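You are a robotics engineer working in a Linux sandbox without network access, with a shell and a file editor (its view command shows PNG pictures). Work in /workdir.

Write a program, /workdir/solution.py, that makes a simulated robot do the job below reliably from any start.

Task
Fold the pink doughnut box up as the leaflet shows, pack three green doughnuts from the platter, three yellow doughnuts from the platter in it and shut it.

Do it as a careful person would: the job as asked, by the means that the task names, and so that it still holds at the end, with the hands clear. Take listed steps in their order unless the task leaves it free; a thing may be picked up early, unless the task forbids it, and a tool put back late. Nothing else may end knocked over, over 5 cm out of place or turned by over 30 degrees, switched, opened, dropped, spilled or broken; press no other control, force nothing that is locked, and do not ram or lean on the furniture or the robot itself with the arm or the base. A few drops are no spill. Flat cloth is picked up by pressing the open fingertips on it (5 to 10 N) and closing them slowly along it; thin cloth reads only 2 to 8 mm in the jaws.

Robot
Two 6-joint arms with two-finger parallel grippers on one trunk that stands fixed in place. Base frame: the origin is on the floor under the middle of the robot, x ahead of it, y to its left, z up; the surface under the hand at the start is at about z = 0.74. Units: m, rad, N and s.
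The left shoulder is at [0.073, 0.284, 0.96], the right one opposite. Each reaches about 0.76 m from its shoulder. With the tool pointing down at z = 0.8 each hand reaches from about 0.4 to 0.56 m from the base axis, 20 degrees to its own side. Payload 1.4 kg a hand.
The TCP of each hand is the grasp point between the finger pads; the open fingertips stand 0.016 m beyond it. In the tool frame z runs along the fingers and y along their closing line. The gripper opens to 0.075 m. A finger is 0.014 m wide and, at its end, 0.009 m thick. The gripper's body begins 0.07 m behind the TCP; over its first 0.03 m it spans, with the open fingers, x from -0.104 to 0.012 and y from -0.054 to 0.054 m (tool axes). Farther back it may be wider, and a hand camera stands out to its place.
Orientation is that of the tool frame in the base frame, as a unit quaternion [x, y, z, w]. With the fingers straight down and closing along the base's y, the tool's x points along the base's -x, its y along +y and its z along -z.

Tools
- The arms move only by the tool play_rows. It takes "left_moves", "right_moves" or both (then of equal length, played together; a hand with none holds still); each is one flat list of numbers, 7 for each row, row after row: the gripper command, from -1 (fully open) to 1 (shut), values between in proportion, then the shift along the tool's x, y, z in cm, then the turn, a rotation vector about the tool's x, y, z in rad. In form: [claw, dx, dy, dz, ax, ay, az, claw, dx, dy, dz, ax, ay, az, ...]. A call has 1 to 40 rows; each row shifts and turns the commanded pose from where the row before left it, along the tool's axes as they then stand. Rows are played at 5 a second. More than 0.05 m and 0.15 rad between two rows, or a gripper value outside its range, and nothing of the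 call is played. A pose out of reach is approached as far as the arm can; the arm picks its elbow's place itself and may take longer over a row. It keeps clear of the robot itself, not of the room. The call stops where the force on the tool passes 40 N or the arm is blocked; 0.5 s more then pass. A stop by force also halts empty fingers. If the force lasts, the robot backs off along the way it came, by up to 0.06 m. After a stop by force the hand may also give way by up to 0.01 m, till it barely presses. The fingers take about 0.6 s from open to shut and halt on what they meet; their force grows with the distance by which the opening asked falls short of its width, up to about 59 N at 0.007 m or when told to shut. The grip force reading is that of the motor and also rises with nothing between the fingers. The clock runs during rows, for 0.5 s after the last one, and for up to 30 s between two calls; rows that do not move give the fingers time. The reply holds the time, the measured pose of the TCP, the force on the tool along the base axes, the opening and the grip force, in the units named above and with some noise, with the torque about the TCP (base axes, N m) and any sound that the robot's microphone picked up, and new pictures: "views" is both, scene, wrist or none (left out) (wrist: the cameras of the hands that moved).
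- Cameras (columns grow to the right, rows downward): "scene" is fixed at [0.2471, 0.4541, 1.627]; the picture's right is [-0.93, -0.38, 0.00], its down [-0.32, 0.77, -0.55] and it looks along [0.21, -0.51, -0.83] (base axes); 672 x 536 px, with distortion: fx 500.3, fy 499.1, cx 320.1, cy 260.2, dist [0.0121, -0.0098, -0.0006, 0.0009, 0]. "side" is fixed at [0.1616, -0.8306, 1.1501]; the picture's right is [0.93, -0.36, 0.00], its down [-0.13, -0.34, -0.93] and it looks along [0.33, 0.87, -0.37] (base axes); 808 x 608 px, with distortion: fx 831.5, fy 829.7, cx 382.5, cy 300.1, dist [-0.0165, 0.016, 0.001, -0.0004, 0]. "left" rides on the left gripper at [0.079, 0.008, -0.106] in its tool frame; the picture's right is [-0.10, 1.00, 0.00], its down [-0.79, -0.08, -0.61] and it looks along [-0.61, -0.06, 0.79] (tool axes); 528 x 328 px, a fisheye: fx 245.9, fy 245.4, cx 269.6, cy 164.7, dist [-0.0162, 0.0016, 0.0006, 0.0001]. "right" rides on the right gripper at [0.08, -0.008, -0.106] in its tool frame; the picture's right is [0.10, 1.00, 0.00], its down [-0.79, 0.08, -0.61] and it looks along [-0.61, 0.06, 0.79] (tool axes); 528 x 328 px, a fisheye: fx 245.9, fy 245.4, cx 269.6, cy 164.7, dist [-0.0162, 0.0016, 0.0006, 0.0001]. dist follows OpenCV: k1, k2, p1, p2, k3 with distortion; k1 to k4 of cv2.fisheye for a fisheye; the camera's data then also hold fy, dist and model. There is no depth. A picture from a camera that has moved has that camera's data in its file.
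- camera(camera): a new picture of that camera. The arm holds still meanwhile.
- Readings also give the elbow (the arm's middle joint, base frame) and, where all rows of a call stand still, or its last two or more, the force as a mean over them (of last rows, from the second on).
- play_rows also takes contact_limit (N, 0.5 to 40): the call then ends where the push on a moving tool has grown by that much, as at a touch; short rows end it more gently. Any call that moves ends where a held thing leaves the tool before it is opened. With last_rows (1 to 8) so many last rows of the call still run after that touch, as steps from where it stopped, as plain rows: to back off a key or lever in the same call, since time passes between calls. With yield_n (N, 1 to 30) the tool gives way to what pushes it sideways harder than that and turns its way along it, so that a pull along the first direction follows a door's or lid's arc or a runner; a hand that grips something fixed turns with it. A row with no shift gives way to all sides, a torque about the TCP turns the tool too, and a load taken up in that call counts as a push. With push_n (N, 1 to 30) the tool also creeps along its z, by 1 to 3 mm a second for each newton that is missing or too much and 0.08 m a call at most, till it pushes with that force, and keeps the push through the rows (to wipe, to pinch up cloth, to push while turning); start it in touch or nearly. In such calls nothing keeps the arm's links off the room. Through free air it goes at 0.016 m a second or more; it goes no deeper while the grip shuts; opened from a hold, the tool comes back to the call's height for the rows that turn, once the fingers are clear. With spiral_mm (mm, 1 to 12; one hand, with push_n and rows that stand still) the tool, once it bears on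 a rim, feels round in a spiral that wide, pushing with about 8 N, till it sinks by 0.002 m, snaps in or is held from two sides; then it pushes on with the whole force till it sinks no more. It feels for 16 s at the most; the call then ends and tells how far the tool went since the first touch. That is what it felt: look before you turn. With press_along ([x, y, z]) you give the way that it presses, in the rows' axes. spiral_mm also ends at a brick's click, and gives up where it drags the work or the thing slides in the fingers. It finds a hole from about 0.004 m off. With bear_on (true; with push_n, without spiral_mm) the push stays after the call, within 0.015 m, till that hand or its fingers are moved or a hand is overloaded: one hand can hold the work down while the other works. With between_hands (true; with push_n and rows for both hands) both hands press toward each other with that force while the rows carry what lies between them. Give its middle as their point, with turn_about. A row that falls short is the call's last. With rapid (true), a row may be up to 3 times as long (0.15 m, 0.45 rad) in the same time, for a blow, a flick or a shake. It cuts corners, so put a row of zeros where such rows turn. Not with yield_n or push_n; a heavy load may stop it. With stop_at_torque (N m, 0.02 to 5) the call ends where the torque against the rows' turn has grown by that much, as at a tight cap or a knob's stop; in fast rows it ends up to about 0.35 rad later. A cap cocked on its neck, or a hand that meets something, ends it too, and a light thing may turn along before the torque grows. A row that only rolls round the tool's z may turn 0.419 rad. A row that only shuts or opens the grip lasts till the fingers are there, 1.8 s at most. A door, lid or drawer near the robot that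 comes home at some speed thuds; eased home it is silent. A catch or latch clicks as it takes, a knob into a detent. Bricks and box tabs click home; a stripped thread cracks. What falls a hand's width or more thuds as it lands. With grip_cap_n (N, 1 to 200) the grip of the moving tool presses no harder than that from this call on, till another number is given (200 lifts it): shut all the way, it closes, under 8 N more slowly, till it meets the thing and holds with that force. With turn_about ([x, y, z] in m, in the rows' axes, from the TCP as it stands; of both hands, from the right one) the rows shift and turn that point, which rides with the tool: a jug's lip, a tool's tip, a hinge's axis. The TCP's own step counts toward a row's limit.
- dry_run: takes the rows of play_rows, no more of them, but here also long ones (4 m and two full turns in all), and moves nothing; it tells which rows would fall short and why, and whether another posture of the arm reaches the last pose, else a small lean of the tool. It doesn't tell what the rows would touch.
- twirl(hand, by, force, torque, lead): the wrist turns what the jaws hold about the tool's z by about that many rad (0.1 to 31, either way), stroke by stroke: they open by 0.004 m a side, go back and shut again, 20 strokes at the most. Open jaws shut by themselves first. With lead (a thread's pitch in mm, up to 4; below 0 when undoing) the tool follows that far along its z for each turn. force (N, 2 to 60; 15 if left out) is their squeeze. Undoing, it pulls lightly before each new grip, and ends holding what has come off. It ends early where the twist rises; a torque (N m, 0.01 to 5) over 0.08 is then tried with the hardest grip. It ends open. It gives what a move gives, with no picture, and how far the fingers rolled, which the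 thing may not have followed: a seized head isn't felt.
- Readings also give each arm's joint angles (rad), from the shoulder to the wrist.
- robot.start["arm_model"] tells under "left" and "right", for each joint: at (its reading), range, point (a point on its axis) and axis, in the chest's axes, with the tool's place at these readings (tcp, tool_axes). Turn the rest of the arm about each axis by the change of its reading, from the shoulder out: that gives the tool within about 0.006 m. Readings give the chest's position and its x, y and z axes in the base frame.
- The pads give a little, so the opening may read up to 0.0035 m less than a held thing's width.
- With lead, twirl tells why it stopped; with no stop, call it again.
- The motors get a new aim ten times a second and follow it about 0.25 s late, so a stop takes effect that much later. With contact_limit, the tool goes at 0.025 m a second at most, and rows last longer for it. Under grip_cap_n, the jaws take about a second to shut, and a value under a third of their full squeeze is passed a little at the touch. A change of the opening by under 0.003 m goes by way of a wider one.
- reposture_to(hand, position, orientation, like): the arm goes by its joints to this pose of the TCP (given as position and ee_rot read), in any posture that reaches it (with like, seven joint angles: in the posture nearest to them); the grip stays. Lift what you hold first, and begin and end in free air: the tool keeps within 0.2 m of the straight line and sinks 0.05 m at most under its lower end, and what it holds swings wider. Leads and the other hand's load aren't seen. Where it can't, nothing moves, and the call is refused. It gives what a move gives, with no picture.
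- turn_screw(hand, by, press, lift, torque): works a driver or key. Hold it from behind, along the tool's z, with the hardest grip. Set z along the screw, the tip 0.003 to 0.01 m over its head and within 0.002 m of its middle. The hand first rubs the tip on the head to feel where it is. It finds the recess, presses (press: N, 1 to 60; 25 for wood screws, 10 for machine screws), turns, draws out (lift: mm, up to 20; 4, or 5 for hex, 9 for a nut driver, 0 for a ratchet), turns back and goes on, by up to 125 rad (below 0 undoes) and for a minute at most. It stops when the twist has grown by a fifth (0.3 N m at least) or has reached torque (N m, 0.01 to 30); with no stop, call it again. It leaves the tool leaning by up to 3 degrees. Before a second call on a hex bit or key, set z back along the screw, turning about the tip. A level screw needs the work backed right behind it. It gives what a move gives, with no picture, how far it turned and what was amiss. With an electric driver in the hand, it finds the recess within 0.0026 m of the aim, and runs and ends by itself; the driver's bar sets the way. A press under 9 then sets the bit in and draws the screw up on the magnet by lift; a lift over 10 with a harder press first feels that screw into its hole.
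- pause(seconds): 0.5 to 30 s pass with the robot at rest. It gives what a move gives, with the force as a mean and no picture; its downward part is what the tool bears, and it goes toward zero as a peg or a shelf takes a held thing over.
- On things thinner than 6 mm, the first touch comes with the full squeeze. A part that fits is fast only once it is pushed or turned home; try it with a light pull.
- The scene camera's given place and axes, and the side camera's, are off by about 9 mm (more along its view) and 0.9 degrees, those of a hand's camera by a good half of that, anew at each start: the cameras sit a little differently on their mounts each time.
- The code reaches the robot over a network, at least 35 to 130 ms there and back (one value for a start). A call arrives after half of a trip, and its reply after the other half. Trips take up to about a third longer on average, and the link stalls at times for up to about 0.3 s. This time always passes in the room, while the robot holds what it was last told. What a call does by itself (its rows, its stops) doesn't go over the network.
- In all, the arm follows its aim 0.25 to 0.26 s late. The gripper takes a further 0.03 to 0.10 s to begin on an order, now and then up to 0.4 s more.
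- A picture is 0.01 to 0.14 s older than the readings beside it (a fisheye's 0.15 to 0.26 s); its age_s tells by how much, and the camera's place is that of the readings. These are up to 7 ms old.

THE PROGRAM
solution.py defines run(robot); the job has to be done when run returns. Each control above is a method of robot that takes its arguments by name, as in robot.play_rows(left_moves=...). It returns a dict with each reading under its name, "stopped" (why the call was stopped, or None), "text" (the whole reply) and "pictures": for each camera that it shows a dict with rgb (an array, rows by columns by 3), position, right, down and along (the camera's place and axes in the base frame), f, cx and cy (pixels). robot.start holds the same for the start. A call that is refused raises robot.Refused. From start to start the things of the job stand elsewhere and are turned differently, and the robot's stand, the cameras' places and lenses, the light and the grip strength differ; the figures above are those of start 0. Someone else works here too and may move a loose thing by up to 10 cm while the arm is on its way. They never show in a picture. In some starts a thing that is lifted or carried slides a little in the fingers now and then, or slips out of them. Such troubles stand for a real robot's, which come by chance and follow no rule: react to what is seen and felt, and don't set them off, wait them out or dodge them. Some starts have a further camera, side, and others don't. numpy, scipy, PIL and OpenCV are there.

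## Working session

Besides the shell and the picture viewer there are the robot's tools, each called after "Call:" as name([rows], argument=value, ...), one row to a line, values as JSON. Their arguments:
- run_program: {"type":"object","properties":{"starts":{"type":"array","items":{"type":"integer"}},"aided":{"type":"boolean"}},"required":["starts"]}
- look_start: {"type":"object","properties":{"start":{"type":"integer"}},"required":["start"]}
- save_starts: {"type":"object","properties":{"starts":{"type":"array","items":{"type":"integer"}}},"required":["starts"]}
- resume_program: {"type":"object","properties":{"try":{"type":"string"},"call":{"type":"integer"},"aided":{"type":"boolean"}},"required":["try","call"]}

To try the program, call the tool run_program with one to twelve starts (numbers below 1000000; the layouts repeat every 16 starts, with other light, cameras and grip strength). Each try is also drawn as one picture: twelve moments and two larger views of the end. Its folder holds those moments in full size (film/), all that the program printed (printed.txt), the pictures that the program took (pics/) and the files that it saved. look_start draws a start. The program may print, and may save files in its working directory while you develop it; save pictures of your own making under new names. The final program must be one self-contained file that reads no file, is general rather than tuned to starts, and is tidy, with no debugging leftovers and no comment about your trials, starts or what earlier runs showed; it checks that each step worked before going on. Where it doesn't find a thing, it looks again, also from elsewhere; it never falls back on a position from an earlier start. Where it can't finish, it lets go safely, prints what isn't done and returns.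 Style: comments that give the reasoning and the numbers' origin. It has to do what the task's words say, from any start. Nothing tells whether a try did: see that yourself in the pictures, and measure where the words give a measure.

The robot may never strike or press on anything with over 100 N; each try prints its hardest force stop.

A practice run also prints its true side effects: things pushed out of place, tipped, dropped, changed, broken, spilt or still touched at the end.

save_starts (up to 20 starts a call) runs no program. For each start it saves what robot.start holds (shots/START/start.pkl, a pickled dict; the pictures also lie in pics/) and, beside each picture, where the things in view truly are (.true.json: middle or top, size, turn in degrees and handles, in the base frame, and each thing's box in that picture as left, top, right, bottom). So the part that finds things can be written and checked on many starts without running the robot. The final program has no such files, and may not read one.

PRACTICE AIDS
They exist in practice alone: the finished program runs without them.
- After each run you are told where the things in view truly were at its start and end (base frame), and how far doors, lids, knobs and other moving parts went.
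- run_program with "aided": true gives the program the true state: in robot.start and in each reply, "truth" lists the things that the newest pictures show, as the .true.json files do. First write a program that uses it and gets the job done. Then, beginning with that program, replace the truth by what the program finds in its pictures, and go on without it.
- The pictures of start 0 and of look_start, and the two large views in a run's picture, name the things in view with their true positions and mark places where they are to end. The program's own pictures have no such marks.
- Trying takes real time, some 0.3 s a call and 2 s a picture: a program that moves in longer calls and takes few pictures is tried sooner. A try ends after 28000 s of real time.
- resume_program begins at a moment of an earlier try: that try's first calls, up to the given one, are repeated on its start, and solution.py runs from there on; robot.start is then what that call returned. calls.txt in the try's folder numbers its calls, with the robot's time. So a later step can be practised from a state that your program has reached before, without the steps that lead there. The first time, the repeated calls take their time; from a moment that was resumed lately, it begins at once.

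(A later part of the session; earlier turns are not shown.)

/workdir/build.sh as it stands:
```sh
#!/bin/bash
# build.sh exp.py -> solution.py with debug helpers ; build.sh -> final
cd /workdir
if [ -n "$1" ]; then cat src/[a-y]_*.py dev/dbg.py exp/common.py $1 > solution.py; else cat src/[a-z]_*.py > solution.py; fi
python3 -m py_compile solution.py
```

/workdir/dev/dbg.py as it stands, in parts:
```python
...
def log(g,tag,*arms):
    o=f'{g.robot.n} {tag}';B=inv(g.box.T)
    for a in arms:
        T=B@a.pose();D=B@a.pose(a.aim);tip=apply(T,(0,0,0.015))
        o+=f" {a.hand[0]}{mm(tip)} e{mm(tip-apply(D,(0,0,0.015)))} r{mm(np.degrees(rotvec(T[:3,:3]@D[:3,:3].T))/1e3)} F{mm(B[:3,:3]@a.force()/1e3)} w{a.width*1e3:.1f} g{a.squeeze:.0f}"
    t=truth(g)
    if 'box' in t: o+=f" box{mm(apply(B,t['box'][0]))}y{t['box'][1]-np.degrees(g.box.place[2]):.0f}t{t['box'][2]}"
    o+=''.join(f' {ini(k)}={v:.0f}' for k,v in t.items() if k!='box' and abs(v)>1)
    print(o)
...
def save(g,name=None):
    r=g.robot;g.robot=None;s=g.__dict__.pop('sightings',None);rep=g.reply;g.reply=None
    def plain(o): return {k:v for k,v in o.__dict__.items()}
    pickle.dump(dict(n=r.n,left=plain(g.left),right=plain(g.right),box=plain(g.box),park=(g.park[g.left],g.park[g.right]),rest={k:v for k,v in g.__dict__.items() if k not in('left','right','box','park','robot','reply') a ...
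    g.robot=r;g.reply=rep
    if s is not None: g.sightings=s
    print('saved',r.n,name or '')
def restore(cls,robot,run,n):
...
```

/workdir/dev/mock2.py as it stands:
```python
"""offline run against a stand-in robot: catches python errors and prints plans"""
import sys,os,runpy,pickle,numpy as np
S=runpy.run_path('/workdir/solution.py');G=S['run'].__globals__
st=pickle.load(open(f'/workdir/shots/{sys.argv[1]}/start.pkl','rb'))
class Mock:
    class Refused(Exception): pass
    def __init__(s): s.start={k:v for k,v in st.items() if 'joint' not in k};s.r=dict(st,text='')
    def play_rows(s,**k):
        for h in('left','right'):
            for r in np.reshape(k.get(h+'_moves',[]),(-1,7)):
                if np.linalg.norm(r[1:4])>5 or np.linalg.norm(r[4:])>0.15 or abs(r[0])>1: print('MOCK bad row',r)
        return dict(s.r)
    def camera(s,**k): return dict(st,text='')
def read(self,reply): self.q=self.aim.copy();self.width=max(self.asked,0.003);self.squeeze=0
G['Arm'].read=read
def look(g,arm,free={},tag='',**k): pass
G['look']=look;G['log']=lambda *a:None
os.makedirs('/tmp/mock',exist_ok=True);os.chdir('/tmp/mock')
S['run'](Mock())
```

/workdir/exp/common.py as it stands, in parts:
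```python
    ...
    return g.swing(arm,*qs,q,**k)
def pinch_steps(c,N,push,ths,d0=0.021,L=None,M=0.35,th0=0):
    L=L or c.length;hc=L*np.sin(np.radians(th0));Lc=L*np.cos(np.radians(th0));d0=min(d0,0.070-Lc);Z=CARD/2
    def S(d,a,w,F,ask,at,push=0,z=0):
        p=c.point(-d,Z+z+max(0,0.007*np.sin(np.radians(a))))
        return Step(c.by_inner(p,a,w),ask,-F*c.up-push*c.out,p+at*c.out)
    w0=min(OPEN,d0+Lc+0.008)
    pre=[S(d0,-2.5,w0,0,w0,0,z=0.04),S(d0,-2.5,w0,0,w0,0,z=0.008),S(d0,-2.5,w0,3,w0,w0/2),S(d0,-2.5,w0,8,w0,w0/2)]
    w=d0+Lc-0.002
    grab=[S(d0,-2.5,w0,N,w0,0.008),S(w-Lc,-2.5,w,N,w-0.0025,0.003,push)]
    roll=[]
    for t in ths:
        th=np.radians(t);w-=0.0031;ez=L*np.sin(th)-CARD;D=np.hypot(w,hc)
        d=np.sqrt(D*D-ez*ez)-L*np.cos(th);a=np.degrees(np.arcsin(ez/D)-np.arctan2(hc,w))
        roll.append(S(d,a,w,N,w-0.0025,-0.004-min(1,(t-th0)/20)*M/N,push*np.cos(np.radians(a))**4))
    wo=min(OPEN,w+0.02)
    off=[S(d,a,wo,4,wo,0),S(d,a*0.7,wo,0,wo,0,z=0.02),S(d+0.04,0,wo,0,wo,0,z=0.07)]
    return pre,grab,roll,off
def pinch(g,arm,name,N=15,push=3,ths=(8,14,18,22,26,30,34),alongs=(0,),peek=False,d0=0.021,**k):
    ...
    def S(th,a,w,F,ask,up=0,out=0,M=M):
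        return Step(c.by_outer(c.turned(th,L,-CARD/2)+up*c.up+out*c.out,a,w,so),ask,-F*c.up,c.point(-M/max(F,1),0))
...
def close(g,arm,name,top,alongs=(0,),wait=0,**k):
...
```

Call:
resume_program(try="032_start9", call=14, aided=true)

```text
start 9: the program ran to its end; ended at 117 s after 36 calls; force stops 0; side effects: none; picture: runs/035_start9/film.png
truly, at the start (base frame, m): pink doughnut box middle [0.399, 0.183, 0.741], turned 3.0 degrees; green doughnut middle [0.341, -0.255, 0.755], turned -73.0 degrees; pink doughnut box inside top [0.399, 0.184, 0.743], turned 3.0 degrees; green doughnut middle [0.288, -0.158, 0.755], turned 74.0 degrees; green doughnut middle [0.437, -0.201, 0.755], turned -2.0 degrees; yellow doughnut middle [0.266, -0.233, 0.755], turned 145.0 degrees; yellow doughnut middle [0.416, -0.276, 0.755], turned 69.0 degrees; yellow doughnut middle [0.363, -0.18, 0.755], turned -144.0 degrees; pink doughnut box left front ear middle [0.27, 0.069, 0.741], turned to -0.0 degrees (shut 90.0, open 0.0); pink doughnut box left side middle [0.265, 0.176, 0.741], turned to 0.0 degrees (shut 90.0, open 0.0); pink doughnut box wall top middle [0.405, 0.049, 0.741], turned to -0.0 degrees (shut 90.0, open 0.0); pink doughnut box front wall middle [0.404, 0.076, 0.741], turned to -0.0 degrees (shut 90.0, open 0.0); pink doughnut box inner wall middle [0.406, 0.021, 0.741], turned to -0.0 degrees (shut 90.0, open 0.0); purple t-shirt middle [0.375, -0.523, 0.77]; washing basket middle [0.37, -0.515, 0.762], turned -90.0 degrees; pink doughnut box left back ear middle [0.26, 0.282, 0.741], turned to 0.0 degrees (shut 90.0, open 0.0)
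truly, at the end (base frame, m): pink doughnut box middle [0.38, 0.182, 0.741], turned 1.0 degrees; green doughnut middle [0.341, -0.255, 0.755], turned -73.0 degrees; pink doughnut box inside top [0.38, 0.183, 0.743], turned 1.0 degrees; green doughnut middle [0.288, -0.158, 0.755], turned 74.0 degrees; green doughnut middle [0.437, -0.201, 0.755], turned -2.0 degrees; yellow doughnut middle [0.266, -0.233, 0.755], turned 145.0 degrees; yellow doughnut middle [0.416, -0.276, 0.755], turned 69.0 degrees; yellow doughnut middle [0.363, -0.18, 0.755], turned -144.0 degrees; pink doughnut box right side middle [0.514, 0.183, 0.743], turned to 2.6 degrees (shut 90.0, open 0.0); pink doughnut box right back ear middle [0.513, 0.289, 0.743], turned to 0.5 degrees (shut 90.0, open 0.0); pink doughnut box right front ear middle [0.515, 0.076, 0.743], turned to 0.4 degrees (shut 90.0, open 0.0); pink doughnut box front wall middle [0.382, 0.075, 0.742], turned to 0.3 degrees (shut 90.0, open 0.0); pink doughnut box back wall middle [0.379, 0.288, 0.742], turned to 0.0 degrees (shut 90.0, open 0.0); pink doughnut box wall top middle [0.382, 0.047, 0.742], turned to -0.1 degrees (shut 90.0, open 0.0); box leaflet middle [0.693, 0.169, 0.873], turned -89.0 degrees; pink doughnut box inner wall middle [0.382, 0.02, 0.742], turned to -0.0 degrees (shut 90.0, open 0.0)
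truly, parts that move: pink doughnut box left front ear turns from 90 (shut) to 0 (open) degrees: -0 at the start, -0 to -0 on the way, -0 at the end; pink doughnut box left side turns from 90 (shut) to 0 (open) degrees: 0 at the start, 0 to 1.7 on the way, 1.7 at the end; pink doughnut box wall top turns from 90 (shut) to 0 (open) degrees: -0 at the start, -0.1 to -0 on the way, -0.1 at the end; pink doughnut box front wall turns from 90 (shut) to 0 (open) degrees: -0 at the start, -0 to 0.5 on the way, 0.3 at the end; pink doughnut box inner wall turns from 90 (shut) to 0 (open) degrees: -0 at the start, -0 to -0 on the way, -0 at the end; pink doughnut box left back ear turns from 90 (shut) to 0 (open) degrees: 0 at the start, 0 to 0.4 on the way, 0.4 at the end; pink doughnut box left lid wing turns from 90 (shut) to 0 (open) degrees: 0 at the start, 0 to 0.1 on the way, 0.1 at the end; pink doughnut box back wall turns from 90 (shut) to 0 (open) degrees: -0 at the start, -0 to 0.1 on the way, 0 at the end
PINCH near side (0, -1) miss 0.000 marg 0.65 N15 push3
  look  0.95 [-1,-1] -0.3 
18 grab[-4,2,2] l[-127,2,4] e[-2,0,1] r[0,1,0] F[-2,0,15] w62.9 g7 box[10,1,0]y1t0
19 roll l[-121,-1,19] e[11,-2,-2] r[-1,-2,0] F[3,0,15] w39.9 g0 box[14,0,0]y1t0
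  look  0.84 [-1,1] 0.1 ns=-0.1+-2.4(0.1)
PINCH near side (0, -1) miss 0.000 marg 0.64 N15 push3
  look  0.94 [-1,0] -0.1 
24 grab[-5,1,2] l[-129,1,4] e[-3,0,1] r[0,1,0] F[-2,0,16] w61.8 g8 box[7,0,0]y-0t0
25 roll l[-121,-1,19] e[11,-2,-2] r[-1,-2,0] F[3,0,16] w38.1 g0 box[10,-1,0]y-0t0
  look  0.93 [-3,0] -0.1 ns=1.0+-2.3(0.5)
PINCH near side (0, -1) miss 0.000 marg 0.63 N15 push3
  look  0.92 [-1,0] -0.2 
30 grab[-4,-1,2] l[-129,0,3] e[-3,1,0] r[0,1,0] F[-1,0,15] w61.4 g4 box[9,0,0]y-0t0
31 roll l[-123,-1,19] e[10,-1,-2] r[0,-2,0] F[3,1,16] w38.8 g0 box[11,0,0]y-0t0 ns=2
  look  0.95 [-3,0] -0.2 ns=1.9+-2.3(1.7)
PINCH far side (0, 1) miss 0.000 marg 0.57 N15 push3
  look  0.97 [2,0] 0.4 
36 grab[-1,0,-1] l[125,-3,2] e[1,-3,1] r[0,-1,0] F[1,0,16] w67.4 g11 box[11,0,0]y-0t0
37 roll l[119,-2,18] e[-11,-2,0] r[0,1,0] F[-3,-1,15] w43.2 g0 box[4,0,0]y-1t0
  look  0.96 [-6,1] -0.7 fs=-0.6+-2.4(0.8)
PINCH far side (0, 1) miss 0.000 marg 0.59 N15 push3
  look  0.96 [1,0] 0.1 
42 grab[-1,0,-1] l[125,-3,2] e[2,-3,1] r[0,-1,0] F[1,0,16] w67.7 g10 box[10,-1,0]y-1t0 fs=1
43 roll l[119,-2,18] e[-10,-2,0] r[0,2,0] F[-4,-1,15] w42.9 g0 box[6,-1,0]y-1t0 fs=1
  look  0.97 [-3,0] -0.4 fs=0.4+-2.3(1.4)
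PINCH far side (0, 1) miss 0.000 marg 0.60 N15 push3
  look  0.96 [1,0] 0.2 
48 grab[1,1,-1] l[126,-3,2] e[2,-3,2] r[0,0,0] F[1,0,15] w66.2 g8 box[11,-1,0]y-0t0 fs=2
49 roll l[119,-1,17] e[-11,-2,-1] r[0,2,0] F[-3,-1,13] w42.3 g0 box[5,-1,0]y-0t0 fs=3
  look  0.96 [-4,0] -0.7 fs=2.0+-2.5(2.6)
saved 50
```

```bash
cd /workdir; python3 - <<'E'
s=open('dev/dbg.py').read()
s=s.replace("""w{a.width*1e3:.1f}""","""R{np.linalg.norm(g.reply.get(a.hand+'_contact_force',0)):.0f} w{a.width*1e3:.1f}""")
open('dev/dbg.py','w').write(s)
E
cat > exp/e1.py <<'E'
def run(robot):
    g=restore(Rig,robot,'032_start9',14);L=g.left
    for k in range(3):
        pinch(g,L,'far side',N=21,alongs=(0,),peek=True,ths=(10,17,23,28,33,38))
        if g.box.angle['far side']>8: break
    for top in(60,90,120,150):
        if g.box.angle['far side']<6: break
        close(g,L,'far side',top,alongs=(0,),wait=6*(top==90))
    save(g)
E
./build.sh exp/e1.py; python3 dev/mock2.py 9 | tail -2
```

```text
PINCH far side (0, 1) miss 0.000 marg 0.54 N21 push3
saved 32 
```

Call:
resume_program(try="032_start9", call=14, aided=true)

```text
start 9: the program ran to its end; ended at 83 s after 18 calls; force stops 0; side effects: none; picture: runs/036_start9/film.png
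truly, at the start (base frame, m): pink doughnut box middle [0.399, 0.183, 0.741], turned 3.0 degrees; green doughnut middle [0.341, -0.255, 0.755], turned -73.0 degrees; pink doughnut box inside top [0.399, 0.184, 0.743], turned 3.0 degrees; green doughnut middle [0.288, -0.158, 0.755], turned 74.0 degrees; green doughnut middle [0.437, -0.201, 0.755], turned -2.0 degrees; yellow doughnut middle [0.266, -0.233, 0.755], turned 145.0 degrees; yellow doughnut middle [0.416, -0.276, 0.755], turned 69.0 degrees; yellow doughnut middle [0.363, -0.18, 0.755], turned -144.0 degrees; pink doughnut box left front ear middle [0.27, 0.069, 0.741], turned to -0.0 degrees (shut 90.0, open 0.0); pink doughnut box left side middle [0.265, 0.176, 0.741], turned to 0.0 degrees (shut 90.0, open 0.0); pink doughnut box wall top middle [0.405, 0.049, 0.741], turned to -0.0 degrees (shut 90.0, open 0.0); pink doughnut box front wall middle [0.404, 0.076, 0.741], turned to -0.0 degrees (shut 90.0, open 0.0); pink doughnut box inner wall middle [0.406, 0.021, 0.741], turned to -0.0 degrees (shut 90.0, open 0.0); purple t-shirt middle [0.375, -0.523, 0.77]; washing basket middle [0.37, -0.515, 0.762], turned -90.0 degrees; pink doughnut box left back ear middle [0.26, 0.282, 0.741], turned to 0.0 degrees (shut 90.0, open 0.0)
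truly, at the end (base frame, m): pink doughnut box middle [0.393, 0.182, 0.741], turned 2.0 degrees; green doughnut middle [0.341, -0.255, 0.755], turned -73.0 degrees; pink doughnut box inside top [0.393, 0.183, 0.743], turned 2.0 degrees; green doughnut middle [0.288, -0.158, 0.755], turned 74.0 degrees; green doughnut middle [0.437, -0.201, 0.755], turned -2.0 degrees; yellow doughnut middle [0.266, -0.233, 0.755], turned 145.0 degrees; yellow doughnut middle [0.416, -0.276, 0.755], turned 69.0 degrees; yellow doughnut middle [0.363, -0.18, 0.755], turned -144.0 degrees; pink doughnut box right side middle [0.527, 0.187, 0.742], turned to 0.1 degrees (shut 90.0, open 0.0); pink doughnut box right back ear middle [0.523, 0.292, 0.742], turned to 0.2 degrees (shut 90.0, open 0.0); pink doughnut box right front ear middle [0.531, 0.079, 0.742], turned to 0.5 degrees (shut 90.0, open 0.0); pink doughnut box back wall middle [0.389, 0.288, 0.741], turned to 0.0 degrees (shut 90.0, open 0.0); pink doughnut box front wall middle [0.398, 0.075, 0.742], turned to 0.6 degrees (shut 90.0, open 0.0); pink doughnut box wall top middle [0.399, 0.048, 0.742], turned to 0.0 degrees (shut 90.0, open 0.0); box leaflet middle [0.693, 0.169, 0.873], turned -89.0 degrees; pink doughnut box inner wall middle [0.4, 0.02, 0.742], turned to -0.0 degrees (shut 90.0, open 0.0)
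truly, parts that move: pink doughnut box left front ear turns from 90 (shut) to 0 (open) degrees: -0 at the start, -0 to -0 on the way, -0 at the end; pink doughnut box left side turns from 90 (shut) to 0 (open) degrees: 0 at the start, 0 to 0 on the way, 0 at the end; pink doughnut box wall top turns from 90 (shut) to 0 (open) degrees: -0 at the start, -0 to -0 on the way, 0 at the end; pink doughnut box front wall turns from 90 (shut) to 0 (open) degrees: -0 at the start, -0 to 0.6 on the way, 0.6 at the end; pink doughnut box inner wall turns from 90 (shut) to 0 (open) degrees: -0 at the start, -0 to -0 on the way, -0 at the end; pink doughnut box left back ear turns from 90 (shut) to 0 (open) degrees: 0 at the start, 0 to 0 on the way, 0 at the end; pink doughnut box left lid wing turns from 90 (shut) to 0 (open) degrees: 0 at the start, 0 to 0 on the way, 0 at the end; pink doughnut box back wall turns from 90 (shut) to 0 (open) degrees: -0 at the start, -0 to 0.1 on the way, 0 at the end
PINCH far side (0, 1) miss 0.000 marg 0.54 N21 push3
  look  0.96 [1,0] -0.0 
18 grab[-2,0,-1] l[126,-2,3] e[2,-2,2] r[0,-1,0] F[0,0,21] R20 w68.0 g14 box[11,1,0]y0t0
19 roll l[116,-1,17] e[-11,-1,-2] r[0,2,0] F[-3,-1,19] R22 w45.9 g0 box[8,0,0]y-1t0
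  look  0.97 [-2,2] 0.0 fs=-1.5+-2.2(0.1)
PINCH far side (0, 1) miss 0.000 marg 0.54 N21 push3
  look  0.95 [0,0] 0.1 
24 grab[-4,0,0] l[124,-3,2] e[1,-2,1] r[0,0,0] F[0,0,22] R22 w66.9 g11 box[10,-1,0]y-1t0
25 roll l[115,0,18] e[-12,0,-2] r[0,2,0] F[-3,-1,19] R22 w45.4 g0 box[7,-1,0]y-1t0
  look  0.97 [-3,0] -0.2 fs=-1.0+-2.3(0.1)
PINCH far side (0, 1) miss 0.000 marg 0.56 N21 push3
  look  0.96 [0,1] 0.2 
30 grab[-2,0,0] l[126,-2,2] e[2,-2,1] r[0,-1,0] F[0,0,22] R22 w67.8 g15 box[11,-1,0]y-1t0
31 roll l[115,0,17] e[-11,0,-3] r[0,2,0] F[-3,-1,19] R21 w45.9 g0 box[8,-1,0]y-1t0
  look  0.98 [-1,-1] -0.3 fs=-1.6+-2.2(0.1)
saved 32
```

```bash
cd /workdir; python3 - <<'E'
s=open('exp/common.py').read()
s=s.replace("grab=[S(d0,-2.5,w0,N,w0,0.008),S(w-Lc,-2.5,w,N,w-0.0025,0.003,push)]","grab=[S(d0,-2.5,w0,N,w0,w0/2),S(w-Lc,-2.5,w,N,w-0.001,0.4*w),S(w-Lc-0.0031,-2.5,w-0.0031,N,w-0.0056,share*w,push)];w-=0.0031")
s=s.replace("M=0.35,th0=0):","M=0.35,th0=0,share=0.2):")
open('exp/common.py','w').write(s)
E
cat > exp/e1.py <<'E'
def run(robot):
    g=restore(Rig,robot,'032_start9',14);L=g.left
    for name in('near side','far side'):
      for k in range(3):
        pinch(g,L,name,N=18,alongs=(0,),peek=True,ths=(8,16,23,29,35))
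        if g.box.angle[name]>8: break
    for top in(60,90,120,150):
        if g.box.angle['far side']<6: break
        close(g,L,'far side',top,alongs=(0,),wait=6*(top==90))
    save(g)
E
./build.sh exp/e1.py; python3 dev/mock2.py 9 | tail -2
```

```text
PINCH far side (0, 1) miss 0.000 marg 0.54 N18 push3
saved 50 
```

Call:
resume_program(try="032_start9", call=14, aided=true)

```text
start 9: the program ran to its end; ended at 151 s after 47 calls; force stops 0; side effects: none; picture: runs/037_start9/film.png
truly, at the start (base frame, m): pink doughnut box middle [0.399, 0.183, 0.741], turned 3.0 degrees; green doughnut middle [0.341, -0.255, 0.755], turned -73.0 degrees; pink doughnut box inside top [0.399, 0.184, 0.743], turned 3.0 degrees; green doughnut middle [0.288, -0.158, 0.755], turned 74.0 degrees; green doughnut middle [0.437, -0.201, 0.755], turned -2.0 degrees; yellow doughnut middle [0.266, -0.233, 0.755], turned 145.0 degrees; yellow doughnut middle [0.416, -0.276, 0.755], turned 69.0 degrees; yellow doughnut middle [0.363, -0.18, 0.755], turned -144.0 degrees; pink doughnut box left front ear middle [0.27, 0.069, 0.741], turned to -0.0 degrees (shut 90.0, open 0.0); pink doughnut box left side middle [0.265, 0.176, 0.741], turned to 0.0 degrees (shut 90.0, open 0.0); pink doughnut box wall top middle [0.405, 0.049, 0.741], turned to -0.0 degrees (shut 90.0, open 0.0); pink doughnut box front wall middle [0.404, 0.076, 0.741], turned to -0.0 degrees (shut 90.0, open 0.0); pink doughnut box inner wall middle [0.406, 0.021, 0.741], turned to -0.0 degrees (shut 90.0, open 0.0); purple t-shirt middle [0.375, -0.523, 0.77]; washing basket middle [0.37, -0.515, 0.762], turned -90.0 degrees; pink doughnut box left back ear middle [0.26, 0.282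, 0.741], turned to 0.0 degrees (shut 90.0, open 0.0)
truly, at the end (base frame, m): pink doughnut box middle [0.366, 0.179, 0.741], turned -2.0 degrees; green doughnut middle [0.341, -0.255, 0.755], turned -73.0 degrees; pink doughnut box inside top [0.366, 0.181, 0.743], turned -2.0 degrees; green doughnut middle [0.288, -0.158, 0.755], turned 74.0 degrees; green doughnut middle [0.437, -0.201, 0.755], turned -2.0 degrees; yellow doughnut middle [0.266, -0.233, 0.755], turned 145.0 degrees; yellow doughnut middle [0.416, -0.276, 0.755], turned 69.0 degrees; yellow doughnut middle [0.363, -0.18, 0.755], turned -144.0 degrees; pink doughnut box right side middle [0.482, 0.176, 0.765], turned to 73.8 degrees (shut 90.0, open 0.0); pink doughnut box right back ear middle [0.485, 0.282, 0.765], turned to -0.9 degrees (shut 90.0, open 0.0); pink doughnut box right front ear middle [0.479, 0.069, 0.765], turned to -1.0 degrees (shut 90.0, open 0.0); pink doughnut box front wall middle [0.363, 0.073, 0.742], turned to 0.1 degrees (shut 90.0, open 0.0); pink doughnut box back wall middle [0.369, 0.285, 0.742], turned to 0.0 degrees (shut 90.0, open 0.0); pink doughnut box wall top middle [0.362, 0.045, 0.742], turned to -0.1 degrees (shut 90.0, open 0.0); pink doughnut box inner wall middle [0.361, 0.018, 0.742], turned to -0.1 degrees (shut 90.0, open 0.0); pink doughnut box left side middle [0.233, 0.183, 0.748], turned to 16.5 degrees (shut 90.0, open 0.0)
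truly, parts that move: pink doughnut box left front ear turns from 90 (shut) to 0 (open) degrees: -0 at the start, -0 to 0.2 on the way, 0.2 at the end; pink doughnut box left side turns from 90 (shut) to 0 (open) degrees: 0 at the start, 0 to 42.3 on the way, 16.5 at the end; pink doughnut box wall top turns from 90 (shut) to 0 (open) degrees: -0 at the start, -0.1 to -0 on the way, -0.1 at the end; pink doughnut box front wall turns from 90 (shut) to 0 (open) degrees: -0 at the start, -0 to 0.6 on the way, 0.1 at the end; pink doughnut box inner wall turns from 90 (shut) to 0 (open) degrees: -0 at the start, -0.1 to -0 on the way, -0.1 at the end; pink doughnut box left back ear turns from 90 (shut) to 0 (open) degrees: 0 at the start, 0 to 0.2 on the way, 0.2 at the end; pink doughnut box left lid wing turns from 90 (shut) to 0 (open) degrees: 0 at the start, 0 to 0 on the way, 0 at the end; pink doughnut box back wall turns from 90 (shut) to 0 (open) degrees: -0 at the start, -0 to 0.2 on the way, 0 at the end
PINCH near side (0, -1) miss 0.000 marg 0.65 N18 push3
  look  0.97 [-1,0] -0.2 
18 grab[-3,1,2] l[-129,2,4] e[-3,0,0] r[0,1,0] F[-2,1,17] R16 w61.0 g11 box[8,0,0]y-0t0
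19 roll l[-125,0,20] e[4,-2,-1] r[-1,0,0] F[2,0,18] R18 w42.8 g0 box[14,0,0]y1t0 ns=4
  look  0.79 [2,0] 0.5 ns=4.6+-2.6(4.4)
PINCH near side (0, -1) miss 0.000 marg 0.65 N18 push3
  look  0.92 [-1,0] -0.1 
24 grab[-5,1,2] l[-129,1,4] e[-2,0,0] r[0,1,0] F[-2,1,16] R16 w58.7 g8 box[9,0,0]y0t0 ns=4
25 roll l[-127,0,21] e[3,-2,0] r[0,0,0] F[2,0,18] R18 w42.6 g8 box[12,0,0]y0t0 ns=42
  look  0.93 [1,-1] 0.3 ns=14.0+-2.8(16.6)
PINCH far side (0, 1) miss 0.000 marg 0.53 N18 push3
  look  0.97 [2,1] 0.2 
30 grab[-2,-1,-1] l[127,-4,2] e[2,-3,2] r[0,0,0] F[2,0,19] R19 w63.4 g9 box[8,0,0]y-0t0
31 roll l[119,-2,17] e[-9,-1,-1] r[0,1,0] F[-2,-1,16] R19 w46.1 g0 box[5,0,0]y-0t0 fs=1
  look  0.95 [-4,0] -0.3 fs=-1.2+-2.3(1.1)
PINCH far side (0, 1) miss 0.000 marg 0.54 N18 push3
  look  1.02 [1,0] 0.2 
36 grab[-2,-1,-1] l[126,-4,2] e[1,-3,1] r[0,0,0] F[2,0,19] R18 w63.8 g6 box[10,-1,0]y-0t0 fs=2
37 roll l[120,-3,17] e[-7,-2,-1] r[0,1,0] F[-1,-1,15] R18 w46.7 g0 box[3,0,0]y-1t0 fs=4
  look  0.99 [-8,0] -0.9 fs=2.1+-2.4(3.5)
PINCH far side (0, 1) miss 0.000 marg 0.57 N18 push3
  look  0.94 [0,1] 0.1 
42 grab[-2,-1,-1] l[126,-4,1] e[1,-3,0] r[0,0,0] F[2,0,19] R20 w62.4 g2 box[8,-1,0]y-0t0 fs=4
43 roll l[122,-4,18] e[-6,-3,-1] r[0,1,0] F[-2,-1,16] R18 w47.2 g0 box[4,-1,0]y-0t0 fs=38
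  look  1.01 [-6,-1] -0.6 fs=11.1+-2.6(13.7)
CLOSE far side (0, 1) miss 0.000 marg 0.54 from 14 to 60
47 top l[135,-4,28] e[6,-4,-4] r[-1,-1,0] F[-1,0,3] R6 w11.1 g20 box[13,-1,0]y-1t0 fs=54
  look  0.98 [-11,-2] -1.4 fs=22.5+-2.3(24.6)
CLOSE far side (0, 1) miss 0.000 marg 0.55 from 25 to 90
51 top l[122,-4,35] e[13,-4,0] r[-1,-3,0] F[-1,0,3] R5 w1.7 g34 box[25,0,0]y-0t0 fs=93
52 wait l[121,-4,34] e[12,-4,-1] r[0,-3,0] F[-1,0,3] R5 w1.7 g34 box[25,0,0]y-0t0 fs=93
  look  0.97 [-12,3] -1.7 fs=52.6+-1.4(53.0)
CLOSE far side (0, 1) miss 0.000 marg 0.69 from 53 to 120
56 top l[94,2,19] e[-3,2,-4] r[0,1,0] F[2,1,-1] R2 w2.0 g22 box[5,3,0]y-1t0 fs=119
  look  0.20 [10,-2] -0.7 fs=59.3+-3.8(60.9)
CLOSE far side (0, 1) miss 0.000 marg 0.39 from 61 to 150
60 top l[93,1,25] e[5,1,11] r[0,-2,1] F[1,1,6] R9 w4.2 g54 box[22,-2,0]y0t0 fs=143 fbe=-10 ffe=-10 ns=16
  look  0.89 [2,-2] 0.3 fs=73.6+-1.2(73.8)
saved 61
```

```bash
cd /workdir; ls; ls src exp dev; wc -l src/* exp/* dev/*.py
```

```text
__pycache__
build.sh
dev
exp
pics
runs
shots
solution.py
src
start0
view
dev:
__pycache__
cal.pkl
calp.pkl
cam.py
dbg.py
f2.txt
fing.py
fit0.py
fit1.py
fit2.py
fit3.py
har.py
lib.py
mock.py
mock2.py
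mont.py
pin.py
t1.py
t2.py
z.py

exp:
cal.py
common.py
e1.py

src:
a_geom.py
b_box.py
c_view.py
d_arm.py
e_rig.py
f_fold.py
   76 src/a_geom.py
   98 src/b_box.py
  197 src/c_view.py
  152 src/d_arm.py
  115 src/e_rig.py
   32 src/f_fold.py
    6 exp/cal.py
   81 exp/common.py
   10 exp/e1.py
   28 dev/cam.py
   46 dev/dbg.py
   38 dev/fing.py
   88 dev/fit0.py
   27 dev/fit1.py
   24 dev/fit2.py
   37 dev/fit3.py
   86 dev/har.py
   40 dev/lib.py
   18 dev/mock.py
   19 dev/mock2.py
   18 dev/mont.py
   54 dev/pin.py
   13 dev/t1.py
    8 dev/t2.py
   10 dev/z.py
 1321 total
```

```bash
cd /workdir; cat src/a_geom.py src/b_box.py
```

```text
import cv2
import numpy as np
from scipy.ndimage import map_coordinates

TABLE = 0.74  # height of the table top, as given; refined when the arms are calibrated
UP = np.array([0.0, 0.0, 1.0])


class Failed(Exception):
    """A step could not be done; the text says which."""


# ----------------------------------------------------------------------------- geometry

def rot(v):
    return cv2.Rodrigues(np.asarray(v, float))[0]


def rotvec(R):
    return cv2.Rodrigues(np.ascontiguousarray(R))[0].ravel()


def pose(p=(0, 0, 0), R=np.eye(3)):
    T = np.eye(4)
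    T[:3, :3], T[:3, 3] = R, p
    return T


def inv(T):
    return pose(-T[:3, :3].T @ T[:3, 3], T[:3, :3].T)


def nudge(x):
    """Pose from a shift and a rotation vector."""
    return pose(x[:3], rot(x[3:6]))


def on_table(x, y, yaw, z=0.0):
    return pose((x, y, z), rot((0, 0, yaw)))


def apply(T, P):
    return np.asarray(P, float) @ T[:3, :3].T + T[:3, 3]


def unit(v):
    return v / (np.linalg.norm(v, axis=-1, keepdims=True) + 1e-12)


def turn_about(point, axis, angle):
    R = rot(np.asarray(axis) * angle)
    return pose(point - R @ point, R)


def blend(A, B, t):
    R = A[:3, :3] @ rot(t * rotvec(A[:3, :3].T @ B[:3, :3]))
    return pose(A[:3, 3] + t * (B[:3, 3] - A[:3, 3]), R)


def hand_down(yaw=0.0, lean=0.0, towards=0.0):
    """Fingers down, turned by yaw, then pointing `lean` off the vertical to the heading `towards` (degrees).
    At yaw 0 the hand camera looks along +x and the jaws close along y."""
    yaw, lean, towards = np.radians([yaw, lean, towards])
    return rot(lean * np.array([np.sin(towards), -np.cos(towards), 0])) @ rot((0, 0, yaw)) @ np.diag([-1.0, 1, -1])


def placed(p, R, point=(0, 0, 0.015)):
    """Tool pose that puts `point` of the tool (by default the fingertips' middle) at p."""
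    return pose(np.asarray(p, float) - R @ np.asarray(point, float), R)


def jacobian(f, x, step=1e-5):
    r = f(x)
    return r, np.array([(f(x + step * e) - r) / step for e in np.eye(len(x))]).T


# ----------------------------------------------------------------------------- the box
# Box frame: origin on the table under the middle of the bottom, y towards the lid, x to the far side.
# All sizes were measured on pictures of the flat blank. The card is 3 mm thick and hinges at half of that.

CARD = 0.003


def mirrored(half):
    return half + [(-x, y) for x, y in half[::-1]]


def panel_table():
    """name: (parent, a point of the hinge, direction from the hinge out along the panel, outline)."""
    table = {
        "bottom": (None, (0, 0), (0, 1), mirrored([(0.109, -0.082), (0.109, 0.081)])),
        "front wall": ("bottom", (0, -0.082), (0, -1), mirrored([(0.108, -0.131), (0.108, -0.082)])),
        "wall top": ("front wall", (0, -0.131), (0, -1), mirrored([(0.106, -0.138), (0.107, -0.131)])),
        "inner wall": ("wall top", (0, -0.138), (0, -1), mirrored([(0.1032, -0.1832), (0.106, -0.138)])),
        "back wall": ("bottom", (0, 0.081), (0, 1), mirrored([(0.108, 0.081), (0.108, 0.131)])),
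        "lid": ("back wall", (0, 0.131), (0, 1), mirrored([(0.104, 0.131), (0.104, 0.283)])),
        "lid flap": ("lid", (0, 0.283), (0, 1), mirrored([(0.1003, 0.283), (0.0879, 0.3255)])),
    }
    ear = [(0.110, 0.079), (0.155, 0.079), (0.155, 0.1178), (0.1455, 0.1364), (0.110, 0.1364)]
    wing = [(0.104, 0.133), (0.1161, 0.1404), (0.127, 0.1515), (0.1367, 0.1657), (0.1453, 0.1833),
            (0.1453, 0.2622), (0.104, 0.2787)]
    side = [(0.109, -0.078), (0.1577, -0.078), (0.1577, 0.078), (0.109, 0.078)]
    for name, sx in (("far", 1), ("near", -1)):
        table[name + " side"] = ("bottom", (sx * 0.109, 0), (sx, 0), [(sx * x, y) for x, y in side[::sx]])
        table[name + " wing"] = ("lid", (sx * 0.104, 0.22), (sx, 0), [(sx * x, y) for x, y in wing[::sx]])
        for end, sy in (("front", -1), ("back", 1)):
            table[f"{name} {end} ear"] = (name + " side", (sx * 0.132, sy * 0.079), (0, sy),
                                          [(sx * x, sy * y) for x, y in ear[::sx * sy]])
    return table


class Panel:
    def __init__(self, parent, hinge, out, outline):
        self.parent = parent
        self.hinge = np.array([*hinge, CARD / 2])
        self.out = np.array([*out, 0.0])
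        self.axis = np.cross(self.out, UP)  # a positive turn about it raises the panel
        self.outline = np.array([(x, y, CARD / 2) for x, y in outline])  # anticlockwise
        self.normals = unit(np.cross(np.roll(self.outline, -1, 0) - self.outline, UP))
        self.length = ((self.outline - self.hinge) @ self.out).max()
        # Points for the edge search, every 6 mm, leaving out the corners.
        points, normals = [], []
        for a, b, n in zip(self.outline, np.roll(self.outline, -1, 0), self.normals):
            size = np.linalg.norm(b - a)
            count = int((size - 0.006) / 0.006)
            for k in range(count):
                points.append(a + (b - a) * (0.003 + (k + 0.5) / count * (size - 0.006)) / size)
                normals.append(n)
        self.points, self.point_normals = np.array(points), np.array(normals)


PANELS = {name: Panel(*entry) for name, entry in panel_table().items()}
HINGES = [name for name in PANELS if name != "bottom"]


class Box:
    """What is known of the box: its place on the table and each crease's angle (degrees, 0 = flat)."""

    def __init__(self, place, z=TABLE):
        self.place = np.array(place, float)  # x, y, yaw
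        self.z = z
        self.angle = dict.fromkeys(HINGES, 0.0)

    def copy(self):
        twin = Box(self.place, self.z)
        twin.angle = dict(self.angle)
        return twin

    @property
    def T(self):
        return on_table(*self.place, self.z)

    def frames(self):
        """For each panel the pose that carries its points from the flat blank to the world."""
        frames = {"bottom": self.T}
        for name in HINGES:
            p = PANELS[name]
            frames[name] = frames[p.parent] @ turn_about(p.hinge, p.axis, np.radians(self.angle[name]))
        return frames


def first_hit(frames, eye, rays):
    """Distance along each ray to the nearest panel (inf if none) and that panel's index."""
    best, which = np.full(len(rays), np.inf), np.full(len(rays), -1)
    for k, (name, p) in enumerate(PANELS.items()):
        back = inv(frames[name])
        o, d = apply(back, eye), rays @ back[:3, :3].T
        t = (CARD / 2 - o[2]) / np.where(np.abs(d[:, 2]) < 1e-9, 1e-9, d[:, 2])
        inside = ((o + t[:, None] * d) @ p.normals.T - (p.outline * p.normals).sum(1)).max(1) < 0.0005
        hit = inside & (t > 0) & (t < best)
        best[hit], which[hit] = t[hit], k
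    return best, which
```

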